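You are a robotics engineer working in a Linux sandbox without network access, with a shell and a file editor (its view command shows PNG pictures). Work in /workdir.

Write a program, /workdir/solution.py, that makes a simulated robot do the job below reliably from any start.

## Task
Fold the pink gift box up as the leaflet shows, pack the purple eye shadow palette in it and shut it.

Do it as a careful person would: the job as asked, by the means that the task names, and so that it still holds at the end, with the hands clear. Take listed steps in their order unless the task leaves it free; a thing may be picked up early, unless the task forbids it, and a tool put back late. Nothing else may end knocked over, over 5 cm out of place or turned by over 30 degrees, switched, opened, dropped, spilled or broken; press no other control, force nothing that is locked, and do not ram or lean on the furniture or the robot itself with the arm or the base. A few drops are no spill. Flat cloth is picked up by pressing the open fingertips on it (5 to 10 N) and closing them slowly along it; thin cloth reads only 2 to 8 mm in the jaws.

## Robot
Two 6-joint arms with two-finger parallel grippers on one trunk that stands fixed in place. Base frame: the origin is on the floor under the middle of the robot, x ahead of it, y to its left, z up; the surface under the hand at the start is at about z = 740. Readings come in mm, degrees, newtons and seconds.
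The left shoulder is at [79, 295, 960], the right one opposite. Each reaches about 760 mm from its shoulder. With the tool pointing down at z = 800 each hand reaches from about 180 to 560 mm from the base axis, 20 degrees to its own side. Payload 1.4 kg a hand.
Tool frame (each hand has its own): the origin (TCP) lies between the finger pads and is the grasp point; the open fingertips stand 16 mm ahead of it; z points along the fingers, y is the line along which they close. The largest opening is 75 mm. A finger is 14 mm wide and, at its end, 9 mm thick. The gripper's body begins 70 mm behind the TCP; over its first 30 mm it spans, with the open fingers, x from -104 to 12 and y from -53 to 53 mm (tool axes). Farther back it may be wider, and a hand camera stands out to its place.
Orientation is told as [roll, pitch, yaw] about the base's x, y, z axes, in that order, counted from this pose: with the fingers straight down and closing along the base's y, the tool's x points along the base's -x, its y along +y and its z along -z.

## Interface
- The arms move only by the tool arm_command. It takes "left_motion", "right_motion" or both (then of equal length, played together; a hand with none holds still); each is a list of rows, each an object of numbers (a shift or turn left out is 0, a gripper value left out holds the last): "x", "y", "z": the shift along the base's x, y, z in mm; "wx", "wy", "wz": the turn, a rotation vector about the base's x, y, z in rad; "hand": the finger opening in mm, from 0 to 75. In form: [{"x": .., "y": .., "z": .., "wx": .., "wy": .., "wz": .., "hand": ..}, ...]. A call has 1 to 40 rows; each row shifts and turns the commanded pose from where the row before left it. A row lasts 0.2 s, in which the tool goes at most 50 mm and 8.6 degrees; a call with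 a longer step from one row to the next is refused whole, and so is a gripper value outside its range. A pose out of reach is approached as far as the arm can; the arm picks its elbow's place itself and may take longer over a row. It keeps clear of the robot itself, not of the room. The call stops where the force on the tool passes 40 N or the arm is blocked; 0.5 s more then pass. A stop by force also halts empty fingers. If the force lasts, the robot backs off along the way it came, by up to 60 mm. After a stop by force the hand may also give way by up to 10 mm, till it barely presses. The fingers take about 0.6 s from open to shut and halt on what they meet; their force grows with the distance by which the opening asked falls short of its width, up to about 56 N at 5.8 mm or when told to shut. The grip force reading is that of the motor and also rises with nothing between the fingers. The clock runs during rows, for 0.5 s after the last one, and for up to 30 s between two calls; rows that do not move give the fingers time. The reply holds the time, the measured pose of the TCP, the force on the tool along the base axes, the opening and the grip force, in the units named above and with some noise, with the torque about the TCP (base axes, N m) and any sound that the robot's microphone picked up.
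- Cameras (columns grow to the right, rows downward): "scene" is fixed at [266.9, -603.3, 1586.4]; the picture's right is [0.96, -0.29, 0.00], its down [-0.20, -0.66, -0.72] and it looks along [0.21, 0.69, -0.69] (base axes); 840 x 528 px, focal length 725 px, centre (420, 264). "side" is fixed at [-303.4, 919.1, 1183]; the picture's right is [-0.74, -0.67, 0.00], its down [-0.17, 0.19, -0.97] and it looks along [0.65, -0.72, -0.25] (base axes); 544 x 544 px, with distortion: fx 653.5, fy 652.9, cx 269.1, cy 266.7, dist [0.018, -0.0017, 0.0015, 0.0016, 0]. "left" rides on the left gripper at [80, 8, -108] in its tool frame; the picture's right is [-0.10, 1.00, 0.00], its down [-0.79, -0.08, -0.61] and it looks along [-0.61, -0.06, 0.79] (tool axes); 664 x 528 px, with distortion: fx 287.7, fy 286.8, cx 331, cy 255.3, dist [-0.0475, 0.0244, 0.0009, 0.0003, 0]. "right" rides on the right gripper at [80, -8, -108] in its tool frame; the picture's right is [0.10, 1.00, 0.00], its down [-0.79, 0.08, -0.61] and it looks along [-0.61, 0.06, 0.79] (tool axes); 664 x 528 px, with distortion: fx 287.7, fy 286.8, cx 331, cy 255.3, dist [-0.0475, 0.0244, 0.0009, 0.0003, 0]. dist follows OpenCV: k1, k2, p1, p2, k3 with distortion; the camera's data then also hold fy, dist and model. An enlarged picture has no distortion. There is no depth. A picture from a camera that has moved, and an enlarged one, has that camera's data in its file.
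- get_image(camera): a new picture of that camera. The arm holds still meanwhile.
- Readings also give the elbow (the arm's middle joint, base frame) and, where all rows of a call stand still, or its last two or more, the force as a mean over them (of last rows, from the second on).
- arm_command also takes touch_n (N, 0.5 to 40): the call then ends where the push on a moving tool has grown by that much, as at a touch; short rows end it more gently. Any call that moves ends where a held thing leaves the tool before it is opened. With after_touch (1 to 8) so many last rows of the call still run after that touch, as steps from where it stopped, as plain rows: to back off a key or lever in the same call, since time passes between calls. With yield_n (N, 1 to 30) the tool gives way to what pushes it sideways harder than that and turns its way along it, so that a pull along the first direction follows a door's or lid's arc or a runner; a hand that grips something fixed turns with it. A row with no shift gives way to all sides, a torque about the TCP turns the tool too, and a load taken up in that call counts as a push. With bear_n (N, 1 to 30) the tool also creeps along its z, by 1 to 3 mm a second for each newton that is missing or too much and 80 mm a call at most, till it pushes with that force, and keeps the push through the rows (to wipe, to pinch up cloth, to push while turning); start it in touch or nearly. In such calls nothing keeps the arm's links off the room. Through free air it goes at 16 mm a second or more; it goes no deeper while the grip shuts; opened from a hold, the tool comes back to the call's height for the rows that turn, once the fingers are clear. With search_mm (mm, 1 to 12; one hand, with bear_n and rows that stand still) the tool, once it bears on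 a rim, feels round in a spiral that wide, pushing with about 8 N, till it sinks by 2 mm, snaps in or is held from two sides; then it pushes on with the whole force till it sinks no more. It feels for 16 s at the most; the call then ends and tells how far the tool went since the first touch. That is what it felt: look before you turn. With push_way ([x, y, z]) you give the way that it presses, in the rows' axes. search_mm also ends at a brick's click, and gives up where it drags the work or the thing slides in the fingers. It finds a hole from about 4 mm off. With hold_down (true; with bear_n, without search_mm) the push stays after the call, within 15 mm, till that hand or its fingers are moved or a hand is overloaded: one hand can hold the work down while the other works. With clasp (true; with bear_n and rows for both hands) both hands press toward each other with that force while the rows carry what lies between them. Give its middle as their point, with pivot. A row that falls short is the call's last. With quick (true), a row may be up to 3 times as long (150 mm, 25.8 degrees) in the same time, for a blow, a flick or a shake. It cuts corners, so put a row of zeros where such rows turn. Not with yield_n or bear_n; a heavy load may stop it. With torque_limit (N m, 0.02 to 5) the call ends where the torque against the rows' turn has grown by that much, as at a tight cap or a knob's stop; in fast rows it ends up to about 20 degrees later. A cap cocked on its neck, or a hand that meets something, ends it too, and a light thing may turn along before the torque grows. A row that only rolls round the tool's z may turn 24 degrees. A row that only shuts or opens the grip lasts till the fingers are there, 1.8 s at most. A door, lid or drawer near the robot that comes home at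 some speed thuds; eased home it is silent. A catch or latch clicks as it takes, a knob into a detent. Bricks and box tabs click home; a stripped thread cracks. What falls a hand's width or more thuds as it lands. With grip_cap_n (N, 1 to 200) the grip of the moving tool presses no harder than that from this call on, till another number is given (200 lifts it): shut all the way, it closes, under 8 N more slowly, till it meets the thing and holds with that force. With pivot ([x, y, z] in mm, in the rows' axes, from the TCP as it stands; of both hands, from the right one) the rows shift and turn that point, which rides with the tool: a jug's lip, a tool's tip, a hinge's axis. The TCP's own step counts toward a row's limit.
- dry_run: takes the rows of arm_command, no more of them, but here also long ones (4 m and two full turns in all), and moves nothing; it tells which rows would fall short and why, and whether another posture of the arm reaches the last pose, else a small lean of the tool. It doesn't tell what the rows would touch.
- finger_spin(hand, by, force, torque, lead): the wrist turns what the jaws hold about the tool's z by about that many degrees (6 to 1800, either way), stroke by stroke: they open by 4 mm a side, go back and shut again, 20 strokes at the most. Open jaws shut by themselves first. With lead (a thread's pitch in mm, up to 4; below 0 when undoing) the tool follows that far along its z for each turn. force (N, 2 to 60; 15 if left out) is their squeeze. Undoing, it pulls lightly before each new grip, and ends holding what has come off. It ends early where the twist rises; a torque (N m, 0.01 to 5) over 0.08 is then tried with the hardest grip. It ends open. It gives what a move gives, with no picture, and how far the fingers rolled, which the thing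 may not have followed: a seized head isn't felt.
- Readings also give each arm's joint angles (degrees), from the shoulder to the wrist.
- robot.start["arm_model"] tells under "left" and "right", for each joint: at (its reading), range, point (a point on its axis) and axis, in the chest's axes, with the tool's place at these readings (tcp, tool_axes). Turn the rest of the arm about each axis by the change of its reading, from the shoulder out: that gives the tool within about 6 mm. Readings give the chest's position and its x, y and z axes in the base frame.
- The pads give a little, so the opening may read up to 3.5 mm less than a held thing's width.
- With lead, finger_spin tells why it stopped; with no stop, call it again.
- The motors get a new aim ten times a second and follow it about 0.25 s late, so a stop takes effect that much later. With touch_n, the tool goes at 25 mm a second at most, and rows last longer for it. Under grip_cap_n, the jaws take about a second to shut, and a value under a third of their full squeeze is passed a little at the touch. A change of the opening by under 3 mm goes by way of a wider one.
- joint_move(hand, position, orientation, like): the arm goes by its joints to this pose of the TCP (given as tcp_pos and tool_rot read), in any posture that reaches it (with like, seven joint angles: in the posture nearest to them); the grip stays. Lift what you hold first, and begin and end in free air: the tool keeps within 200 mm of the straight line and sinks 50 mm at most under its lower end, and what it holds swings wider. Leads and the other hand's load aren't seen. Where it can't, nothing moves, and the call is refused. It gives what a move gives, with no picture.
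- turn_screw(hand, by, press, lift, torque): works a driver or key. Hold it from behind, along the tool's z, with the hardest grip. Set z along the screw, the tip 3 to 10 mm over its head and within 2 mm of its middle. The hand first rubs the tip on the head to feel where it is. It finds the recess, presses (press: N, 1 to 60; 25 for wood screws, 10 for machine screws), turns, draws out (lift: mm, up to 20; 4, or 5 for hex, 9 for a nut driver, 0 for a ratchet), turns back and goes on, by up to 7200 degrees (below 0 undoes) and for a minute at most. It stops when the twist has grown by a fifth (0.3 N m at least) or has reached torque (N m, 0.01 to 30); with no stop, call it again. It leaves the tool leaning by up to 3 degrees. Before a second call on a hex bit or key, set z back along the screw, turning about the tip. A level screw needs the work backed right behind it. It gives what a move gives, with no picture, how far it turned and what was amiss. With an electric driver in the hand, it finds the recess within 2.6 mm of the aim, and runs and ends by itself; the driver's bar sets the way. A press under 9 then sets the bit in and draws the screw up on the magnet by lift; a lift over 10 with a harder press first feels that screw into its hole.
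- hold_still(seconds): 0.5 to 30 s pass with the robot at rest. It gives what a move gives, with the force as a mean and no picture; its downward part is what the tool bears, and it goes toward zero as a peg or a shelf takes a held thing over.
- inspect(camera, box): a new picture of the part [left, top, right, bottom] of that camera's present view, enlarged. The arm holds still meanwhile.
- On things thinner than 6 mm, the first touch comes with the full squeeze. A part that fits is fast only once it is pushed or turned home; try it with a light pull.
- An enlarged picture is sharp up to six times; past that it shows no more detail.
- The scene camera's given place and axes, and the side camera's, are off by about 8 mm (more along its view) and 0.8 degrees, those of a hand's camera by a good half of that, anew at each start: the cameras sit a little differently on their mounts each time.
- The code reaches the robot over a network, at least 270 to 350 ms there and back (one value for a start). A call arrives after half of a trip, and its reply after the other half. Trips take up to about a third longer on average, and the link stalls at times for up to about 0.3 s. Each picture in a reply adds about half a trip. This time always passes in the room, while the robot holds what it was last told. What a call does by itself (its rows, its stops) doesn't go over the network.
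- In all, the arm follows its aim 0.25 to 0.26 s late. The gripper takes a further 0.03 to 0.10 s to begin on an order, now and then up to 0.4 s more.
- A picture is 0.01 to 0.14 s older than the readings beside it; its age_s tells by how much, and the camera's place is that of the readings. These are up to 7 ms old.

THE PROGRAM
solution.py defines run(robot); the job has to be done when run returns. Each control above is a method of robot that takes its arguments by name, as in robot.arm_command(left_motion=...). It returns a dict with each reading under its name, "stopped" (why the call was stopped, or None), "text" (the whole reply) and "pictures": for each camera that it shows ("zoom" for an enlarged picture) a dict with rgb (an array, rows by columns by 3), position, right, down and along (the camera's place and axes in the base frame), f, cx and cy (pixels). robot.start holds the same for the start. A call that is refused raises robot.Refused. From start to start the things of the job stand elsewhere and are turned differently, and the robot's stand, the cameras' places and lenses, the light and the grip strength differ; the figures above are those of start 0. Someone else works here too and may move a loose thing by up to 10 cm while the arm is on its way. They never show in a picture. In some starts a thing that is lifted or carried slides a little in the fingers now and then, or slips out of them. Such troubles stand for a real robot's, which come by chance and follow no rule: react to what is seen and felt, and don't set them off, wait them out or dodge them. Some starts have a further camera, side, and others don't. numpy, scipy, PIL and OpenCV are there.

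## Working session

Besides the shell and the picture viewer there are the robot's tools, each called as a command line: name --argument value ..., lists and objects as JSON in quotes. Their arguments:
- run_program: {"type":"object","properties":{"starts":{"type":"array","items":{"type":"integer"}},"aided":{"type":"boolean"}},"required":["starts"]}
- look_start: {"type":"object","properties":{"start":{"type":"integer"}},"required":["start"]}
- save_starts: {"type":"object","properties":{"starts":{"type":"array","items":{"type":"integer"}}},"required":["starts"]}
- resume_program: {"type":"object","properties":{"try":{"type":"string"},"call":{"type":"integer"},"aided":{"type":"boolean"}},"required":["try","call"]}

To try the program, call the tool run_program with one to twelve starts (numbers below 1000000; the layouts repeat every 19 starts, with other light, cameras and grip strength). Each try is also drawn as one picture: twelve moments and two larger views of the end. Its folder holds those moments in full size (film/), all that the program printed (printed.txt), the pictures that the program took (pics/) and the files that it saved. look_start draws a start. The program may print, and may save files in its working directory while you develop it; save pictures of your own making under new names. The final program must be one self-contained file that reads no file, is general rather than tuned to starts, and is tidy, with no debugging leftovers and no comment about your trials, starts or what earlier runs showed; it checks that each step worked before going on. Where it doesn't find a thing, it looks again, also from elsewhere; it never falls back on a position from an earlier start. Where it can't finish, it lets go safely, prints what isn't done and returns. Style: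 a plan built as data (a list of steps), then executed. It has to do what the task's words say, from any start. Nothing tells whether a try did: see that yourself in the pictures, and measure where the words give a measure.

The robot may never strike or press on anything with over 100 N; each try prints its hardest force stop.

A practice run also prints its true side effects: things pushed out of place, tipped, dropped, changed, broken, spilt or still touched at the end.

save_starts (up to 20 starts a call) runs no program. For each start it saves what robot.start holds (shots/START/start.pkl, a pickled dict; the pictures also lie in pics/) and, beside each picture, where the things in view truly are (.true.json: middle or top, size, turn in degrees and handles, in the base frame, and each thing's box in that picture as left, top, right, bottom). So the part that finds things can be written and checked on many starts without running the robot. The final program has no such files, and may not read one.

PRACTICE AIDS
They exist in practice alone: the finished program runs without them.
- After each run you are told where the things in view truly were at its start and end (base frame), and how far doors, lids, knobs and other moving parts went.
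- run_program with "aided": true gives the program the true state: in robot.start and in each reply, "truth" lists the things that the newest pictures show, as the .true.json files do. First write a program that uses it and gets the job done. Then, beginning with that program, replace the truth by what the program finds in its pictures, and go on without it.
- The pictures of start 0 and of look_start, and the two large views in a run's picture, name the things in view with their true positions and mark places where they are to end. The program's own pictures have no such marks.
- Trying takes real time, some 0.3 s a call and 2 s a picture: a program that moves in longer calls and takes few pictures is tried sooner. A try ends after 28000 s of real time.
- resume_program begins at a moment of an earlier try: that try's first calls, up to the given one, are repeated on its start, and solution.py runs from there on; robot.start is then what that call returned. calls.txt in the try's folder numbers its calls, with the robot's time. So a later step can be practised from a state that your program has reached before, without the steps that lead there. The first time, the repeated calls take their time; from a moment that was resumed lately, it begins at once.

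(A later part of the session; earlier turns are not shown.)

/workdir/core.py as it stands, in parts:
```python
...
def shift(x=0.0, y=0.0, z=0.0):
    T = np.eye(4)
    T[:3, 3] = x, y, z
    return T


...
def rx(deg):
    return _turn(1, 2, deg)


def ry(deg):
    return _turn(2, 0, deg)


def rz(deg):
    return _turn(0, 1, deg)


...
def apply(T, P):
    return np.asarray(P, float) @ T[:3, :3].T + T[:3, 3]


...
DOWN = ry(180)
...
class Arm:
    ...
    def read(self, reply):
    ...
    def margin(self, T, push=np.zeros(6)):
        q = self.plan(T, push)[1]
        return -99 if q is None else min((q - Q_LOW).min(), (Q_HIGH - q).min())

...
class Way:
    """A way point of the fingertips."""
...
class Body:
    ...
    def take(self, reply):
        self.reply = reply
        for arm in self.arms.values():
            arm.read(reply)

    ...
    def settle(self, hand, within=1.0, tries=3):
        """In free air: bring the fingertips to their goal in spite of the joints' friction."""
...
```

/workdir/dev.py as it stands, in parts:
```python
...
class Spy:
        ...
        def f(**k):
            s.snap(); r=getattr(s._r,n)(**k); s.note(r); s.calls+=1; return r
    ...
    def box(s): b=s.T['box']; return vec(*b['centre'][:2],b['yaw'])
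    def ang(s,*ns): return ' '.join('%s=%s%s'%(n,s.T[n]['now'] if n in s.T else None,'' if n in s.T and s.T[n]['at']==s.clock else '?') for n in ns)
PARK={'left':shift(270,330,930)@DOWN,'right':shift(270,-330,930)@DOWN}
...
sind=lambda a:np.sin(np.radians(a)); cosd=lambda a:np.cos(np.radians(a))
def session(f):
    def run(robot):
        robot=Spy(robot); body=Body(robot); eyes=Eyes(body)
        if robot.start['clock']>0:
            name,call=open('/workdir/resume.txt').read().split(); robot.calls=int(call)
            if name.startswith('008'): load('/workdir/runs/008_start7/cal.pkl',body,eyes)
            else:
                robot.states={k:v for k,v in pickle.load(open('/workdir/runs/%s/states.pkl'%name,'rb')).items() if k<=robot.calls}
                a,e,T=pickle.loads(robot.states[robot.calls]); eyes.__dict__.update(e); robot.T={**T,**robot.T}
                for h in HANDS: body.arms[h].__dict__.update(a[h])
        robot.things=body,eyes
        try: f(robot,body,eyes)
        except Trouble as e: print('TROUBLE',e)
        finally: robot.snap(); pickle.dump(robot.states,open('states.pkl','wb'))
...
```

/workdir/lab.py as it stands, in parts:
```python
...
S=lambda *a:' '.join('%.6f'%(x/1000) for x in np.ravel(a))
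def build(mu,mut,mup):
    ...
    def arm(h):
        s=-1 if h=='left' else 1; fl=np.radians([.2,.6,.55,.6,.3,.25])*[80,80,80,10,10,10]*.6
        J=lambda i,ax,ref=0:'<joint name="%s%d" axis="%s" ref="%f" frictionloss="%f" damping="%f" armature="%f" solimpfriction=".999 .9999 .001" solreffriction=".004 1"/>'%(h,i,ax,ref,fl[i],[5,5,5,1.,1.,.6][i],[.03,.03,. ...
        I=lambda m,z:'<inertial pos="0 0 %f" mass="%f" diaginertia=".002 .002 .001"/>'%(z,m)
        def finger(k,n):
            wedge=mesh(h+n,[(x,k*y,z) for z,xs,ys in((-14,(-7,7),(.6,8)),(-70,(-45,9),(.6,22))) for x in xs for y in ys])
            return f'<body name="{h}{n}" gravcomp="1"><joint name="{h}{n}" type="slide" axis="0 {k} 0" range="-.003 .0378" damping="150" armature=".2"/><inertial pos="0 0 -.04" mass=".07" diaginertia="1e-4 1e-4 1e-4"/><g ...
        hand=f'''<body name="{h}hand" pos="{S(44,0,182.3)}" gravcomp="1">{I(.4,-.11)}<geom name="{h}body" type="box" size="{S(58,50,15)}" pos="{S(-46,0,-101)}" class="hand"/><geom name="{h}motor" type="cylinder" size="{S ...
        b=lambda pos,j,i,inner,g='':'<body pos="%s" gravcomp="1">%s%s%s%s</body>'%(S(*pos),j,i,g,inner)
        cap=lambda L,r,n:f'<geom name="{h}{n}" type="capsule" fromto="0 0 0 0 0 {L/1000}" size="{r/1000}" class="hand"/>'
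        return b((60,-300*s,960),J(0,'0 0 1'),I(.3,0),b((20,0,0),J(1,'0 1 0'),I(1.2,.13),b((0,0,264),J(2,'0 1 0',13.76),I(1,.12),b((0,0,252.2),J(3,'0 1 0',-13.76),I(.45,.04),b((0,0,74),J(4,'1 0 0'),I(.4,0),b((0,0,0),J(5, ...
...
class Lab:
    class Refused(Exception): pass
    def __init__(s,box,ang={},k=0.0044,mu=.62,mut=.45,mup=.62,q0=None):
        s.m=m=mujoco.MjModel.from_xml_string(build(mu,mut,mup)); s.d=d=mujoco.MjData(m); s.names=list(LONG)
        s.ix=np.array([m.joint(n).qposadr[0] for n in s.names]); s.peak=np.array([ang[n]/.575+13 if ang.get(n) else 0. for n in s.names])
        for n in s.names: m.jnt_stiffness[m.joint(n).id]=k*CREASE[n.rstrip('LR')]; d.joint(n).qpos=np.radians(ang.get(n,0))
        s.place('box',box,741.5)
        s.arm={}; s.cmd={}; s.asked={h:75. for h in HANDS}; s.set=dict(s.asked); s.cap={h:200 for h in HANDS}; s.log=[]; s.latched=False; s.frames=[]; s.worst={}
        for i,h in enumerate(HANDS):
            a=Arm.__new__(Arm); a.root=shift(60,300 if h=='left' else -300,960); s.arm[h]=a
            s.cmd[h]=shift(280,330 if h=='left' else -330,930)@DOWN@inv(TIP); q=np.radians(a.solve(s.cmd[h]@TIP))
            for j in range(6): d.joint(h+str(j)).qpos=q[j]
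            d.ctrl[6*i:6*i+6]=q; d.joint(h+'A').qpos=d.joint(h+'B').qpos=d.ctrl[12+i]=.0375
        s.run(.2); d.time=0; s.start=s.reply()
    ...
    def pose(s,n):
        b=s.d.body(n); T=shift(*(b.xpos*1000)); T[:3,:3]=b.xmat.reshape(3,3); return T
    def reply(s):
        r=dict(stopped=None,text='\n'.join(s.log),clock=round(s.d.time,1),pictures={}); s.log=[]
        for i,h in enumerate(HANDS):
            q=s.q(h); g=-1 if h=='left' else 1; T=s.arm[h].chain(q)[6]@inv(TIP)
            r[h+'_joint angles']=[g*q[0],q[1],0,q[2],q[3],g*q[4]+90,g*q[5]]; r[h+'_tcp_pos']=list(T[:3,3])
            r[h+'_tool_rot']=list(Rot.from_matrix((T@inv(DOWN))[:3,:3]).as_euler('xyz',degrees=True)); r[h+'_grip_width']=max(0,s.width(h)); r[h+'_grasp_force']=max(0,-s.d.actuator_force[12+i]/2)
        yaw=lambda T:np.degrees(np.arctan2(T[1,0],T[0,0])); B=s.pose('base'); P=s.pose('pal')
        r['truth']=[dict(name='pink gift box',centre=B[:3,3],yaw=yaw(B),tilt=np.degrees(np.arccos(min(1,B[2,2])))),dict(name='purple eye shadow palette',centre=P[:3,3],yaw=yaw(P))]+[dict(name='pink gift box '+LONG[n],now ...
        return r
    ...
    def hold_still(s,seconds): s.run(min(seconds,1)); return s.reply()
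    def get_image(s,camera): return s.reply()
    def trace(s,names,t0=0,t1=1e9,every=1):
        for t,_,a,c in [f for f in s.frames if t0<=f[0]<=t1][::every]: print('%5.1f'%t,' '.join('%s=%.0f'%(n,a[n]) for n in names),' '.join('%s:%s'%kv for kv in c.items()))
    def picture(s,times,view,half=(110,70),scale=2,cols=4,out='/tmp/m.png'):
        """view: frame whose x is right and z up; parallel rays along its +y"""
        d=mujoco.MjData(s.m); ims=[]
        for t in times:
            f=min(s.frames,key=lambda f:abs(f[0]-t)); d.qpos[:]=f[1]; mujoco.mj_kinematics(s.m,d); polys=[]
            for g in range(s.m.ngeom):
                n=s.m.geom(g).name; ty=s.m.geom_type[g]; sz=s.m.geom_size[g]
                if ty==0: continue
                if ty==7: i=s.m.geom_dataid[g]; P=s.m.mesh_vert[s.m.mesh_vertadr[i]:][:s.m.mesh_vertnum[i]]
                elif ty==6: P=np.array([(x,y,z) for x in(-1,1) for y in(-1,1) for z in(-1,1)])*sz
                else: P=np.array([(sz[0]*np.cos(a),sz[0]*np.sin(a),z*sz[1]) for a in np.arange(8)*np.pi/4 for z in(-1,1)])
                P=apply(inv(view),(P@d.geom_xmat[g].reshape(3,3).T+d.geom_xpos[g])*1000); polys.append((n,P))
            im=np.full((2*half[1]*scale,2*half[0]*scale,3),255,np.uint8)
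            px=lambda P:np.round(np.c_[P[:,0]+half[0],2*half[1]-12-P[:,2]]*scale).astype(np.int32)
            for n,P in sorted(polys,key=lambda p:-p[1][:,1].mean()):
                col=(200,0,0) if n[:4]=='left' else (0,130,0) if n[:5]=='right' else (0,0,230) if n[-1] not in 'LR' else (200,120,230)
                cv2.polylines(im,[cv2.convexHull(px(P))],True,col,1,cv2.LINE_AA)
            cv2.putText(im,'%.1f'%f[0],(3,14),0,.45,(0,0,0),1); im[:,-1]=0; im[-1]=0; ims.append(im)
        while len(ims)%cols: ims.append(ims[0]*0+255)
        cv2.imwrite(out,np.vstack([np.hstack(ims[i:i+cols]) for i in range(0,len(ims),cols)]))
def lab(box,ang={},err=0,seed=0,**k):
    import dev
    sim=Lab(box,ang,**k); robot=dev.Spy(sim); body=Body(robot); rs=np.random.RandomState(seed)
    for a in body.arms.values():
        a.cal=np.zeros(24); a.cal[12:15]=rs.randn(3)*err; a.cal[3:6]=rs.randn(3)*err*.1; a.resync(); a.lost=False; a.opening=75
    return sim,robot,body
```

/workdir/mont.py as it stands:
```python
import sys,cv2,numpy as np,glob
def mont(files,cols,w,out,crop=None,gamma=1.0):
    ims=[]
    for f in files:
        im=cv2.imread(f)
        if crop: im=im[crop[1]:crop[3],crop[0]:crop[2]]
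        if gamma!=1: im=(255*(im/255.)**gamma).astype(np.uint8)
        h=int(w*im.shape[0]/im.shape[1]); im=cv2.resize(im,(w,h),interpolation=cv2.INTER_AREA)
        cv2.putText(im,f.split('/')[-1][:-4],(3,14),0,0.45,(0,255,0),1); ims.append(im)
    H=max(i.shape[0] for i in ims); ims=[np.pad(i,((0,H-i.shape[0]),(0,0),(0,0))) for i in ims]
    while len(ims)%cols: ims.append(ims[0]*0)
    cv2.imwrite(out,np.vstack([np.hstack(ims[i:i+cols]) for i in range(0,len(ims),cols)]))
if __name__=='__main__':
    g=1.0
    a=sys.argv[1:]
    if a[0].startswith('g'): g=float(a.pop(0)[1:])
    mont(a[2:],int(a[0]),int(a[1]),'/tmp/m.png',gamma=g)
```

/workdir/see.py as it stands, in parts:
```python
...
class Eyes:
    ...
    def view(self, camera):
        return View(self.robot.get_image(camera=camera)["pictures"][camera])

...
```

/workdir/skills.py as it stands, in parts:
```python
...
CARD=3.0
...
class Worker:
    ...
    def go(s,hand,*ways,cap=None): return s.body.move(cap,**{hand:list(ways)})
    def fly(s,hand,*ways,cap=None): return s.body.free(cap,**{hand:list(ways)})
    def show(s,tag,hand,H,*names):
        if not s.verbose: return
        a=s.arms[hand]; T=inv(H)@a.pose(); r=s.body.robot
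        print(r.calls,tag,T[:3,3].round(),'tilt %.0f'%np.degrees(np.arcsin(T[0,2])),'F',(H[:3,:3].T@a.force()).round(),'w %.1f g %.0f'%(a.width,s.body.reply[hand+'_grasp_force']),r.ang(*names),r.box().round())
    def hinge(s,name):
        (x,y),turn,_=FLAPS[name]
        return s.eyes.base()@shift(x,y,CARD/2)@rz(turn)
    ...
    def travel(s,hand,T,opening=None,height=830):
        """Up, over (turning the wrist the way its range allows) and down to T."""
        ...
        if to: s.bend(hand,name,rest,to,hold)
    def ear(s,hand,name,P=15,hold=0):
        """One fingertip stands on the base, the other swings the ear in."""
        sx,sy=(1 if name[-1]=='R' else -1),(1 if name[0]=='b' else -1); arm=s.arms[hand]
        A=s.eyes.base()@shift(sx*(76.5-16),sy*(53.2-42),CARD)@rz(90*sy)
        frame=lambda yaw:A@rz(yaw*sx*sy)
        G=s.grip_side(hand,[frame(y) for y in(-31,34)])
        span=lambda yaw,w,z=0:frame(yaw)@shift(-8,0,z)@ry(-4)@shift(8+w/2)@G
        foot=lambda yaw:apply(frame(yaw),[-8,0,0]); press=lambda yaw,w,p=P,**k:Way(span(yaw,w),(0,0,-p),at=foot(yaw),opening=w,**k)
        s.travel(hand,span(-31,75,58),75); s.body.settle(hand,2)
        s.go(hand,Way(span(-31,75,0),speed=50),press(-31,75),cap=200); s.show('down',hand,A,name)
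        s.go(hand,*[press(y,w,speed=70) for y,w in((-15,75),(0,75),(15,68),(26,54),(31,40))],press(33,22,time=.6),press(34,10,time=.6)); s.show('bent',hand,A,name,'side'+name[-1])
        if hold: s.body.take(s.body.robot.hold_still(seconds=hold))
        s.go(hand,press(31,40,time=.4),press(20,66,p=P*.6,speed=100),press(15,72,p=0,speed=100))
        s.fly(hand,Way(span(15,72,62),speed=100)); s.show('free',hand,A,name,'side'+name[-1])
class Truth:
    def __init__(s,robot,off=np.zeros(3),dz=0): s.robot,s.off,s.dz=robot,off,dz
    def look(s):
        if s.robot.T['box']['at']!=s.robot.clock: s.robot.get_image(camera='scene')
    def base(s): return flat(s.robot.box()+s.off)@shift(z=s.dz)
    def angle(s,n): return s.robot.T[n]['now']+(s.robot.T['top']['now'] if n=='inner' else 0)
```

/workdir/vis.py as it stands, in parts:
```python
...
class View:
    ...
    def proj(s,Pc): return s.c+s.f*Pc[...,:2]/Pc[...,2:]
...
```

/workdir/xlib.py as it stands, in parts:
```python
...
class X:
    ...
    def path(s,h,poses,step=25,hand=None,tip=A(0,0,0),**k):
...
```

resume_program --try "018_start7" --call 73 --aided true

```text
start 7: the program ran to its end; ended at 342 s after 59 calls; force stops 0; side effects: none; picture: runs/020_start7/film.png
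truly, at the start (base frame, mm): pink gift box middle [373.0, 186.0, 741.0], turned -96.0 degrees; purple eye shadow palette middle [352.0, -36.0, 749.0], turned 166.0 degrees; pink gift box inside top [374.0, 186.0, 743.0], turned -96.0 degrees; pink gift box right front ear middle [283.0, 97.0, 741.0], turned to -0.0 degrees (shut 90.0, open 0.0); pink gift box right side middle [363.0, 88.0, 741.0], turned to -0.0 degrees (shut 90.0, open 0.0); pink gift box left front ear middle [303.0, 292.0, 741.0], turned to -0.0 degrees (shut 90.0, open 0.0); pink gift box front wall middle [295.0, 194.0, 741.0], turned to -0.0 degrees (shut 90.0, open 0.0); pink gift box wall top middle [270.0, 197.0, 741.0], turned to -0.0 degrees (shut 90.0, open 0.0); pink gift box left side middle [383.0, 284.0, 741.0], turned to -0.0 degrees (shut 90.0, open 0.0); pink gift box inner wall middle [246.0, 199.0, 741.0], turned to 0.0 degrees (shut 90.0, open 0.0); pink gift box right back ear middle [440.0, 81.0, 741.0], turned to 0.0 degrees (shut 90.0, open 0.0); pink gift box left back ear middle [460.0, 275.0, 741.0], turned to 0.0 degrees (shut 90.0, open 0.0); pink gift box back wall middle [451.0, 178.0, 741.0], turned to -0.0 degrees (shut 90.0, open 0.0); pink gift box right lid wing middle [517.0, 83.0, 741.0], turned to 0.0 degrees (shut 90.0, open 0.0); pink gift box left lid wing middle [535.0, 257.0, 741.0], turned to 0.0 degrees (shut 90.0, open 0.0); folded lilac t-shirt middle [369.0, -284.0, 769.0], turned -89.0 degrees
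truly, at the end (base frame, mm): pink gift box middle [373.0, 121.0, 742.0], turned -99.0 degrees; purple eye shadow palette middle [362.0, -10.0, 749.0], turned 171.0 degrees; pink gift box inside top [374.0, 120.0, 743.0], turned -99.0 degrees; pink gift box left side middle [385.0, 198.0, 763.0], turned to 85.1 degrees (shut 90.0, open 0.0); pink gift box left back ear middle [462.0, 187.0, 763.0], turned to -0.9 degrees (shut 90.0, open 0.0); pink gift box left front ear middle [305.0, 211.0, 763.0], turned to -1.0 degrees (shut 90.0, open 0.0); pink gift box left lid wing middle [538.0, 184.0, 742.0], turned to 0.0 degrees (shut 90.0, open 0.0); pink gift box back wall middle [450.0, 109.0, 742.0], turned to -0.0 degrees (shut 90.0, open 0.0); pink gift box front wall middle [295.0, 133.0, 742.0], turned to 0.0 degrees (shut 90.0, open 0.0); pink gift box lid middle [522.0, 98.0, 742.0], turned to 0.0 degrees (shut 90.0, open 0.0); pink gift box wall top middle [271.0, 136.0, 742.0], turned to 0.0 degrees (shut 90.0, open 0.0); folded lilac t-shirt middle [369.0, -284.0, 769.0], turned -89.0 degrees; pink gift box inner wall middle [247.0, 140.0, 742.0], turned to -0.0 degrees (shut 90.0, open 0.0); pink gift box right side middle [360.0, 39.0, 762.0], turned to 72.4 degrees (shut 90.0, open 0.0); pink gift box right back ear middle [437.0, 27.0, 762.0], turned to -0.6 degrees (shut 90.0, open 0.0); folded lilac t-shirt middle [386.0, -279.0, 749.0], turned -91.0 degrees
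truly, parts that move: pink gift box right front ear turns from 90 (shut) to 0 (open) degrees: -0 at the start, -1.1 to -0 on the way, -1.1 at the end; pink gift box right side turns from 90 (shut) to 0 (open) degrees: -0 at the start, -0 to 73 on the way, 72.4 at the end; pink gift box left front ear turns from 90 (shut) to 0 (open) degrees: -0 at the start, -1 to -0 on the way, -1 at the end; pink gift box front wall turns from 90 (shut) to 0 (open) degrees: -0 at the start, -0 to -0 on the way, 0 at the end; pink gift box wall top turns from 90 (shut) to 0 (open) degrees: -0 at the start, -0 to -0 on the way, 0 at the end; pink gift box left side turns from 90 (shut) to 0 (open) degrees: -0 at the start, -0 to 85.3 on the way, 85.1 at the end; pink gift box inner wall turns from 90 (shut) to 0 (open) degrees: 0 at the start, 0 to 0 on the way, -0 at the end; pink gift box right back ear turns from 90 (shut) to 0 (open) degrees: 0 at the start, -1.1 to 0 on the way, -0.6 at the end
-x [-1.  0. -0.] ['h4:6(-5)', 'h16:7(-6)', 'h25:8(0)', 'h11:8(-4)', 'h33:11(0)', 'h39:14(0)'] sideL=81.7 sideR=72.9 [374. 179. -97.]
+x [ 1. -0. -0.] ['h5:6(-4)', 'h15:30(-28)', 'h25:31(-29)', 'no'] sideL=85.1 sideR=72.5 [369. 120. -96.]
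y [-0. -1. -0.] ['h5:6(-4)', 'h15:7(-5)', 'h24:8(-4)', 'h10:9(-7)', 'h21:18(-6)', 'h22:18(0)'] sideL=85.0 sideR=72.5 [370. 121. -98.]
diag [-1.  1. -0.] ['h6:8(-5)', 'h14:10(-7)', 'h25:10(0)', 'h8:10(-6)', 'h21:26(-7)', 'h22:26(-2)'] sideL=85.0 sideR=72.5 [373. 124. -99.]
-x open [-1.  0. -0.] ['h4:6(-1)', 'h14:7(-2)', 'h26:11(0)'] sideL=85.1 sideR=72.4 [373. 121. -99.]
```

```bash
cd /workdir && cat > solution.py <<'E'
import sys; sys.path.insert(0,'/workdir')
from dev import *
@session
def run(robot,body,eyes):
  tr=Truth(robot,eyes.off,-3.5); w=Worker(body,tr); L=body.arms['left']
  w.travel('left',PARK['left']); eyes.view('scene'); name='sideL'
  def edge(s):
    a=tr.angle(name); return w.hinge(name)@shift(43*cosd(a)+s*1.5*sind(a),-30,43*sind(a))
  for label,g,plan in (('-x',0,((8,4),(10,4),(12,4),(14,6),(20,24),(30,26),(35,26),(40,28))),('-x+y',45,((8,4),(16,8),(26,18),(40,20)))):
    for s in (1,-1):
      res=[]; G=rz(g+(0 if s>0 else 180))@DOWN
      if L.margin(edge(s)@G)<4: G=rz(-g+(0 if s>0 else 180))@DOWN
      w.travel('left',edge(s)@shift(s*65,0,20)@G,0)
      for h,x in plan:
        E=edge(s)
        w.go('left',Way(E@shift(s*65,0,-h)@G,speed=100),Way(E@shift(s*(x+30),0,-h)@G,speed=100),Way(E@shift(s*x,0,-h)@G,speed=25))
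        T=inv(edge(s))@L.pose(); res.append('h%.0f:%.0f(%.0f)'%(-T[2,3],s*T[0,3],(inv(E)@edge(s))[0,3]))
        w.go('left',Way(edge(s)@shift(s*65,0,-h)@G,speed=100))
      print(label,s,res,robot.ang('sideL'),robot.box())
  w.travel('left',shift(330,100,800)@rz(0)@DOWN,40)
  for c in('scene','side'):
    p=robot.get_image(camera=c)['pictures'][c]; v=View(p); u=v.proj((vec(330,100,840)-v.p)@v.R)
    robot.inspect(camera=c,box=[int(u[0]-60),int(u[1]-60),int(u[0]+60),int(u[1]+60)])
E
```

```text
(no output)
```

resume_program --try "018_start7" --call 73 --aided true

```text
start 7: the program ran to its end; ended at 312 s after 59 calls; force stops 0; side effects: none; picture: runs/021_start7/film.png
truly, at the start (base frame, mm): pink gift box middle [373.0, 186.0, 741.0], turned -96.0 degrees; purple eye shadow palette middle [352.0, -36.0, 749.0], turned 166.0 degrees; pink gift box inside top [374.0, 186.0, 743.0], turned -96.0 degrees; pink gift box right front ear middle [283.0, 97.0, 741.0], turned to -0.0 degrees (shut 90.0, open 0.0); pink gift box right side middle [363.0, 88.0, 741.0], turned to -0.0 degrees (shut 90.0, open 0.0); pink gift box left front ear middle [303.0, 292.0, 741.0], turned to -0.0 degrees (shut 90.0, open 0.0); pink gift box front wall middle [295.0, 194.0, 741.0], turned to -0.0 degrees (shut 90.0, open 0.0); pink gift box wall top middle [270.0, 197.0, 741.0], turned to -0.0 degrees (shut 90.0, open 0.0); pink gift box left side middle [383.0, 284.0, 741.0], turned to -0.0 degrees (shut 90.0, open 0.0); pink gift box inner wall middle [246.0, 199.0, 741.0], turned to 0.0 degrees (shut 90.0, open 0.0); pink gift box right back ear middle [440.0, 81.0, 741.0], turned to 0.0 degrees (shut 90.0, open 0.0); pink gift box left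 back ear middle [460.0, 275.0, 741.0], turned to 0.0 degrees (shut 90.0, open 0.0); pink gift box back wall middle [451.0, 178.0, 741.0], turned to -0.0 degrees (shut 90.0, open 0.0); pink gift box right lid wing middle [517.0, 83.0, 741.0], turned to 0.0 degrees (shut 90.0, open 0.0); pink gift box left lid wing middle [535.0, 257.0, 741.0], turned to 0.0 degrees (shut 90.0, open 0.0); folded lilac t-shirt middle [369.0, -284.0, 769.0], turned -89.0 degrees
truly, at the end (base frame, mm): pink gift box middle [380.0, 256.0, 741.0], turned -106.0 degrees; purple eye shadow palette middle [352.0, -36.0, 749.0], turned 166.0 degrees; pink gift box inside top [382.0, 255.0, 743.0], turned -106.0 degrees; pink gift box right side middle [357.0, 176.0, 762.0], turned to 72.5 degrees (shut 90.0, open 0.0); pink gift box right back ear middle [431.0, 154.0, 762.0], turned to -1.0 degrees (shut 90.0, open 0.0); pink gift box right front ear middle [280.0, 198.0, 762.0], turned to -1.1 degrees (shut 90.0, open 0.0); pink gift box right lid wing middle [503.0, 128.0, 742.0], turned to 0.2 degrees (shut 90.0, open 0.0); pink gift box front wall middle [305.0, 277.0, 742.0], turned to 0.0 degrees (shut 90.0, open 0.0); pink gift box back wall middle [455.0, 234.0, 741.0], turned to 0.0 degrees (shut 90.0, open 0.0); pink gift box wall top middle [281.0, 284.0, 742.0], turned to 0.0 degrees (shut 90.0, open 0.0); folded lilac t-shirt middle [369.0, -284.0, 769.0], turned -89.0 degrees; pink gift box inner wall middle [258.0, 291.0, 742.0], turned to -0.0 degrees (shut 90.0, open 0.0); folded lilac t-shirt middle [386.0, -279.0, 749.0], turned -91.0 degrees; pink gift box lid middle [526.0, 213.0, 742.0], turned to 0.0 degrees (shut 90.0, open 0.0); pink gift box left side middle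 [404.0, 336.0, 762.0], turned to 69.2 degrees (shut 90.0, open 0.0); pink gift box left back ear middle [479.0, 315.0, 761.0], turned to -1.0 degrees (shut 90.0, open 0.0)
truly, parts that move: pink gift box right front ear turns from 90 (shut) to 0 (open) degrees: -0 at the start, -1.1 to -0 on the way, -1.1 at the end; pink gift box right side turns from 90 (shut) to 0 (open) degrees: -0 at the start, -0 to 73 on the way, 72.5 at the end; pink gift box left front ear turns from 90 (shut) to 0 (open) degrees: -0 at the start, -1 to -0 on the way, -1 at the end; pink gift box front wall turns from 90 (shut) to 0 (open) degrees: -0 at the start, -0 to -0 on the way, 0 at the end; pink gift box wall top turns from 90 (shut) to 0 (open) degrees: -0 at the start, -0 to -0 on the way, 0 at the end; pink gift box left side turns from 90 (shut) to 0 (open) degrees: -0 at the start, -0 to 81.6 on the way, 69.2 at the end; pink gift box inner wall turns from 90 (shut) to 0 (open) degrees: 0 at the start, 0 to 0 on the way, -0 at the end; pink gift box right back ear turns from 90 (shut) to 0 (open) degrees: 0 at the start, -1.1 to 0 on the way, -1 at the end
-x 1 ['h7:6(-2)', 'h11:6(-3)', 'h13:7(-2)', 'h14:7(0)', 'h21:24(0)', 'h30:25(0)', 'h36:26(0)', 'h41:27(0)'] sideL=81.6 [373. 179. -97.]
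-x -1 ['h9:8(3)', 'h13:9(6)', 'h15:11(7)', 'h16:11(5)', 'h23:22(0)', 'h32:25(0)', 'h38:28(3)', 'h38:50(21)'] sideL=75.9 [381. 217. -99.]
-x+y 1 ['h11:11(-5)', 'h20:11(-1)', 'h29:20(0)', 'h41:31(0)'] sideL=77.1 [380. 212. -98.]
-x+y -1 ['h9:13(10)', 'h19:18(10)', 'h29:22(3)', 'h37:48(23)'] sideL=69.2 [ 380.  256. -106.]
```

```bash
cd /workdir && python3 mont.py g0.6 2 600 runs/021_start7/pics/*zoom.png && sed -i "s/G=rz(g+(0 if s>0 else 180))@DOWN/G=rz(g+(180 if s>0 else 0))@DOWN/; s/G=rz(-g+(0 if s>0 else 180))@DOWN/G=rz(-g+(180 if s>0 else 0))@DOWN/; s/(30,26),(35,26),(40,28)/(26,26),(31,28),(35,28)/; s/(40,20)/(35,20)/" solution.py && sed -i '/w.travel(.left.,shift(330/,$d' solution.py
```

```text
(no output)
```

View /tmp/m.png

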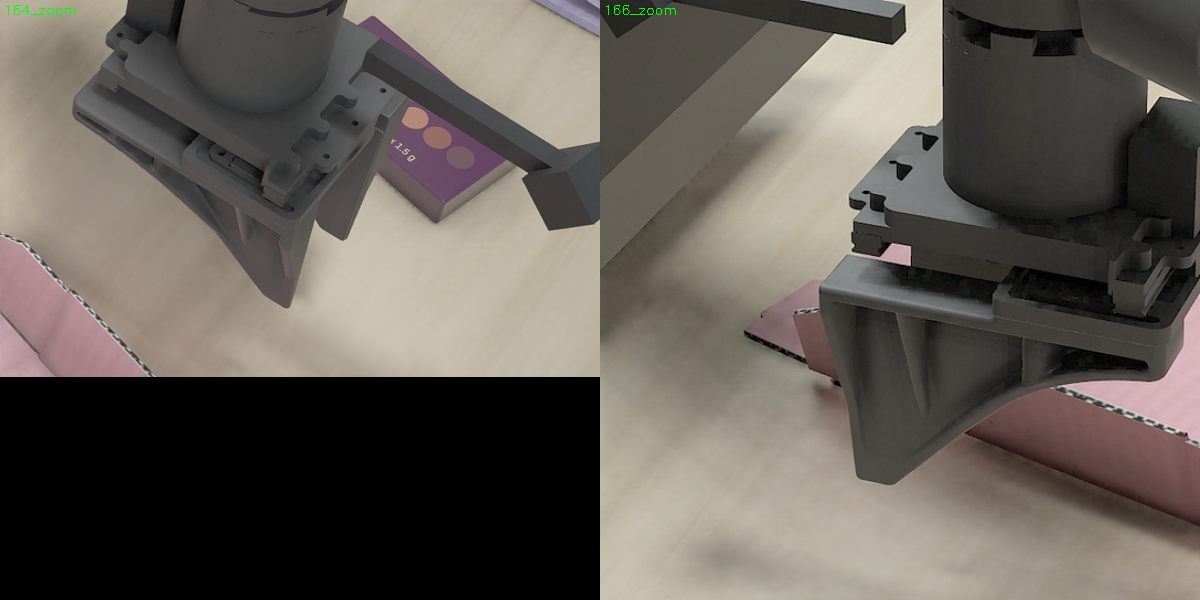

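resume_program --try "018_start7" --call 73 --aided true

```text
start 7: the program ran to its end; ended at 299 s after 54 calls; force stops 0; side effects: gift box is still touched; picture: runs/022_start7/film.png
truly, at the start (base frame, mm): pink gift box middle [373.0, 186.0, 741.0], turned -96.0 degrees; purple eye shadow palette middle [352.0, -36.0, 749.0], turned 166.0 degrees; pink gift box inside top [374.0, 186.0, 743.0], turned -96.0 degrees; pink gift box right front ear middle [283.0, 97.0, 741.0], turned to -0.0 degrees (shut 90.0, open 0.0); pink gift box right side middle [363.0, 88.0, 741.0], turned to -0.0 degrees (shut 90.0, open 0.0); pink gift box left front ear middle [303.0, 292.0, 741.0], turned to -0.0 degrees (shut 90.0, open 0.0); pink gift box front wall middle [295.0, 194.0, 741.0], turned to -0.0 degrees (shut 90.0, open 0.0); pink gift box wall top middle [270.0, 197.0, 741.0], turned to -0.0 degrees (shut 90.0, open 0.0); pink gift box left side middle [383.0, 284.0, 741.0], turned to -0.0 degrees (shut 90.0, open 0.0); pink gift box inner wall middle [246.0, 199.0, 741.0], turned to 0.0 degrees (shut 90.0, open 0.0); pink gift box right back ear middle [440.0, 81.0, 741.0], turned to 0.0 degrees (shut 90.0, open 0.0); pink gift box left back ear middle [460.0, 275.0, 741.0], turned to 0.0 degrees (shut 90.0, open 0.0); pink gift box back wall middle [451.0, 178.0, 741.0], turned to -0.0 degrees (shut 90.0, open 0.0); pink gift box right lid wing middle [517.0, 83.0, 741.0], turned to 0.0 degrees (shut 90.0, open 0.0); pink gift box left lid wing middle [535.0, 257.0, 741.0], turned to 0.0 degrees (shut 90.0, open 0.0); folded lilac t-shirt middle [369.0, -284.0, 769.0], turned -89.0 degrees
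truly, at the end (base frame, mm): pink gift box middle [381.0, 165.0, 741.0], turned -102.0 degrees; purple eye shadow palette middle [350.0, -48.0, 749.0], turned 173.0 degrees; pink gift box inside top [383.0, 164.0, 743.0], turned -102.0 degrees; pink gift box left side middle [398.0, 247.0, 762.0], turned to 68.5 degrees (shut 90.0, open 0.0); pink gift box back wall middle [458.0, 149.0, 742.0], turned to 0.0 degrees (shut 90.0, open 0.0); pink gift box left back ear middle [474.0, 232.0, 761.0], turned to -0.9 degrees (shut 90.0, open 0.0); pink gift box front wall middle [304.0, 181.0, 742.0], turned to 0.0 degrees (shut 90.0, open 0.0); pink gift box left front ear middle [320.0, 264.0, 761.0], turned to -1.0 degrees (shut 90.0, open 0.0); pink gift box right side middle [364.0, 83.0, 762.0], turned to 72.2 degrees (shut 90.0, open 0.0); pink gift box lid middle [529.0, 134.0, 742.0], turned to -0.0 degrees (shut 90.0, open 0.0); pink gift box right back ear middle [440.0, 67.0, 762.0], turned to -1.0 degrees (shut 90.0, open 0.0); pink gift box left lid wing middle [549.0, 219.0, 742.0], turned to 0.1 degrees (shut 90.0, open 0.0); pink gift box wall top middle [280.0, 186.0, 742.0], turned to 0.0 degrees (shut 90.0, open 0.0); pink gift box inner wall middle [256.0, 191.0, 742.0], turned to -0.0 degrees (shut 90.0, open 0.0); pink gift box right front ear middle [286.0, 99.0, 762.0], turned to -1.0 degrees (shut 90.0, open 0.0); pink gift box right lid wing middle [514.0, 48.0, 742.0], turned to 0.2 degrees (shut 90.0, open 0.0)
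truly, parts that move: pink gift box right front ear turns from 90 (shut) to 0 (open) degrees: -0 at the start, -1.1 to -0 on the way, -1 at the end; pink gift box right side turns from 90 (shut) to 0 (open) degrees: -0 at the start, -0 to 73 on the way, 72.2 at the end; pink gift box left front ear turns from 90 (shut) to 0 (open) degrees: -0 at the start, -1 to -0 on the way, -1 at the end; pink gift box front wall turns from 90 (shut) to 0 (open) degrees: -0 at the start, -0 to -0 on the way, 0 at the end; pink gift box wall top turns from 90 (shut) to 0 (open) degrees: -0 at the start, -0 to -0 on the way, 0 at the end; pink gift box left side turns from 90 (shut) to 0 (open) degrees: -0 at the start, -0 to 87.3 on the way, 68.5 at the end; pink gift box inner wall turns from 90 (shut) to 0 (open) degrees: 0 at the start, 0 to 0 on the way, -0 at the end; pink gift box right back ear turns from 90 (shut) to 0 (open) degrees: 0 at the start, -1.1 to 0 on the way, -1 at the end
-x 1 ['h8:6(-2)', 'h11:30(-27)', 'h13:31(-25)', 'h14:31(-24)', 'h20:31(-7)', 'h25:31(-4)', 'h30:50(-21)', 'h35:50(-21)'] sideL=85.2 [360.  62. -97.]
-x -1 ['h7:8(3)', 'h9:17(14)', 'h10:33(27)', 'h9:32(26)', 'h22:39(15)', 'h26:39(13)', 'h30:52(24)', 'h34:55(26)'] sideL=62.9 [ 376.  152. -100.]
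-x+y 1 ['h9:8(-4)', 'h18:28(-20)', 'h27:28(-9)', 'h35:46(-25)'] sideL=82.6 [ 365.  106. -102.]
-x+y -1 ['h8:12(9)', 'h14:30(23)', 'h26:36(17)', 'h33:49(30)'] sideL=68.4 [ 381.  165. -102.]
```

```bash
cd /workdir
python3 - <<'E'
s=open('lab.py').read()
a=s.index("        def finger(k,n):"); b=s.index("        hand=f'''")
s=s[:a]+'''        def finger(k,n):
            gs=''.join(f'<geom name="{h}{n}{i}" type="box" size="{S((x1-x0)/2,t/2,(z1-z0)/2)}" pos="{S((x0+x1)/2,k*t/2,-(z0+z1)/2)}" class="hand"/>' for i,(z0,z1,x0,x1,t) in enumerate(((0,9.3,-7,7,8),(9.3,28,-31,7,8.5),(28,47,-50,8,13),(47,66,-72,10,15),(66,86,-104,12,15.5))))
            return f'<body name="{h}{n}" gravcomp="1"><joint name="{h}{n}" type="slide" axis="0 {k} 0" range="-.003 .0378" damping="150" armature=".2"/><inertial pos="0 0 -.04" mass=".07" diaginertia="1e-4 1e-4 1e-4"/>{gs}</body>'
'''+s[b:]
s=s.replace("mu=.62,mut=.45,mup=.62","mu=.75,mut=.45,mup=.75")
s=s.replace('''    def picture(s,times,view,half=(110,70),scale=2,cols=4,out='/tmp/m.png'):''','''    def picture(s,times,view,half=(110,70),scale=2,cols=4,out='/tmp/m.png',low=12,skip=()):''').replace("if ty==0: continue","if ty==0 or any(k in n for k in skip): continue").replace("2*half[1]-12-P[:,2]","2*half[1]-low-P[:,2]")
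open('lab.py','w').write(s)
s=open('skills.py').read()
a=s.index("    def ear("); b=s.index("class Truth:")
s=s[:a]+'''    def ear(s,hand,name,P=15,hold=0):
        """One fingertip stands on the base, the other swings the ear in."""
        sx,sy=(1 if name[-1]=='R' else -1),(1 if name[0]=='b' else -1); arm=s.arms[hand]
        A=s.eyes.base()@shift(sx*(76.5-62),sy*53.2,CARD)
        G=rz(90*sx*sy)@DOWN; frame=lambda yaw:A@rz(90-90*sx+yaw*sx*sy)
        span=lambda yaw,w,t,z=0:frame(yaw)@shift(-8,0,z)@ry(-t)@shift(8+w/2)@G
        press=lambda yaw,w,t,p=P,**k:Way(span(yaw,w,t),(0,0,-p),at=apply(frame(yaw),[-8,0,0]),opening=w,**k)
        s.travel(hand,span(0,75,0,58),75); s.body.settle(hand,1.5)
        s.go(hand,Way(span(0,75,0),speed=50),press(0,75,1),cap=200); s.show('down',hand,A,name)
        s.go(hand,*[press(*k,speed=70) for k in((18,72,3),(28,58,6),(30,42,12),(22,30,14),(0,26,14),(-22,30,8),(-30,44,4))]); s.show('bent',hand,A,name,'side'+name[-1])
        if hold: s.body.take(s.body.robot.hold_still(seconds=hold))
        s.go(hand,press(-22,30,8,speed=100),press(0,26,8,speed=100),press(25,32,5,p=P*.6,speed=100),press(32,40,4,p=0,speed=100))
        s.fly(hand,Way(span(32,40,4,62),speed=100)); s.show('free',hand,A,name,'side'+name[-1])
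'''+s[b:]
open('skills.py','w').write(s)
E
cat > /tmp/t1.py <<'E'
import sys; sys.path.insert(0,'/workdir')
from lab import *; from dev import *; from skills import *
sim,robot,body=lab((410,90,30),{'sideR':82,'sideL':82}); w=Worker(body,Truth(robot))
for n in ('fearL','fearR'):
    t0=robot.clock; w.ear('left',n)
    t=[f[0] for f in sim.frames if f[0]>t0 and any(n in k for k in f[3])]
sim.trace([n,'side'+n[-1]],t[0]-.5,t[-1]+.5,2)
sim.picture(np.linspace(t[0]-.5,t[-1]+.5,12),w.eyes.base()@shift(40,-50,0)@rx(-90),half=(90,75),low=75,skip=('A3','A4','B3','B4','body','motor','cam','wrist','fore'))
E
time python3 /tmp/t1.py
```

```text
5 down [-39.   1.   1.] tilt -1 F [ -2.   0. -16.] w 75.0 g 0 fearL=-0.0 [410.  90.  30.]
6 bent [-32.  -1.   3.] tilt -6 F [  1.   2. -16.] w 44.0 g 0 fearL=15.2 sideL=87.3 [422. 116.  29.]
8 free [-18. -12.  66.] tilt -3 F [0. 0. 1.] w 38.0 g 0 fearL=21.5 sideL=82.0 [422. 125.  29.]
11 down [37.  1.  1.] tilt 1 F [  2.  -1. -14.] w 75.0 g 0 fearR=-0.0 [422. 125.  29.]
12 bent [29. -4.  3.] tilt 6 F [  0.   2. -14.] w 44.0 g 0 fearR=5.1 sideR=83.6 [394. 126.  25.]
14 free [ 16. -13.  66.] tilt 3 F [0. 0. 1.] w 38.0 g 0 fearR=10.1 sideR=82.0 [386. 134.  25.]
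 23.4 fearR=3 sideR=83 front-table:6.2 back-table:1.0 base-lB0:9.9 front-lB0:4.2
 23.8 fearR=10 sideR=85 front-table:6.1 back-table:1.2 base-lB0:12.5 front-lB0:2.2 fearR-lA2:0.6
 24.2 fearR=23 sideR=91 front-table:5.9 back-table:1.7 base-lB0:15.3 fearR-lA2:1.6
 24.6 fearR=29 sideR=94 front-table:3.9 table-top:3.3 inner-table:1.1 back-table:3.2 base-lB0:20.4 fearR-front:2.9 fearR-top:5.5 fearR-lA2:9.4
 25.0 fearR=23 sideR=89 front-table:7.4 table-top:0.6 front-lB0:14.1 fearR-lA2:2.0
 25.4 fearR=30 sideR=94 front-table:2.1 table-top:4.2 back-table:3.0 fearR-front:2.0 front-lB0:14.8 fearR-top:3.2 fearR-lA2:11.0
 25.8 fearR=30 sideR=93 front-table:2.2 table-top:3.8 back-table:2.5 fearR-front:1.3 front-lB0:12.5 fearR-top:2.4 fearR-lA2:9.6
 26.2 fearR=27 sideR=94 front-table:3.3 table-top:3.3 inner-table:0.7 back-table:3.3 front-lB0:15.0 fearR-top:3.4 fearR-lA2:12.1 fearR-lB1:5.1
 26.6 fearR=19 sideR=95 front-table:2.8 table-top:3.3 inner-table:2.2 back-table:2.6 front-lB0:9.2 fearR-top:4.1 fearR-lA2:9.7 fearR-lB1:4.2
 27.0 fearR=11 sideR=98 front-table:4.9 table-top:3.2 inner-table:1.6 back-table:1.6 front-lB0:12.2 fearR-inner:2.3 fearR-lA2:5.7 fearR-lB1:3.4
 27.4 fearR=6 sideR=90 front-table:5.7 table-top:1.3 back-table:1.3 front-lB0:6.8 lA2-sideR:8.0 fearR-lA2:1.3
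 28.0 fearR=5 sideR=84 front-table:1.7 table-top:4.9 front-lB0:13.8
 28.4 fearR=5 sideR=96 front-table:10.9 table-top:2.9 front-lB0:15.2 fearR-lA2:3.0 fearR-lB1:0.6
 28.8 fearR=14 sideR=91 front-table:9.1 table-top:2.6 front-lB0:13.4 fearR-lA2:1.8
 29.2 fearR=17 sideR=89 front-table:8.6 table-top:2.6 front-lB0:13.4 fearR-lA2:1.9
 29.6 fearR=16 sideR=86 front-table:6.4 table-top:2.0 front-lB0:10.5 fearR-lA2:0.7
 30.0 fearR=12 sideR=83 front-table:1.0 table-top:2.6 front-lB0:7.5
real	0m21.892s
user	0m20.414s
sys	0m0.376s
```

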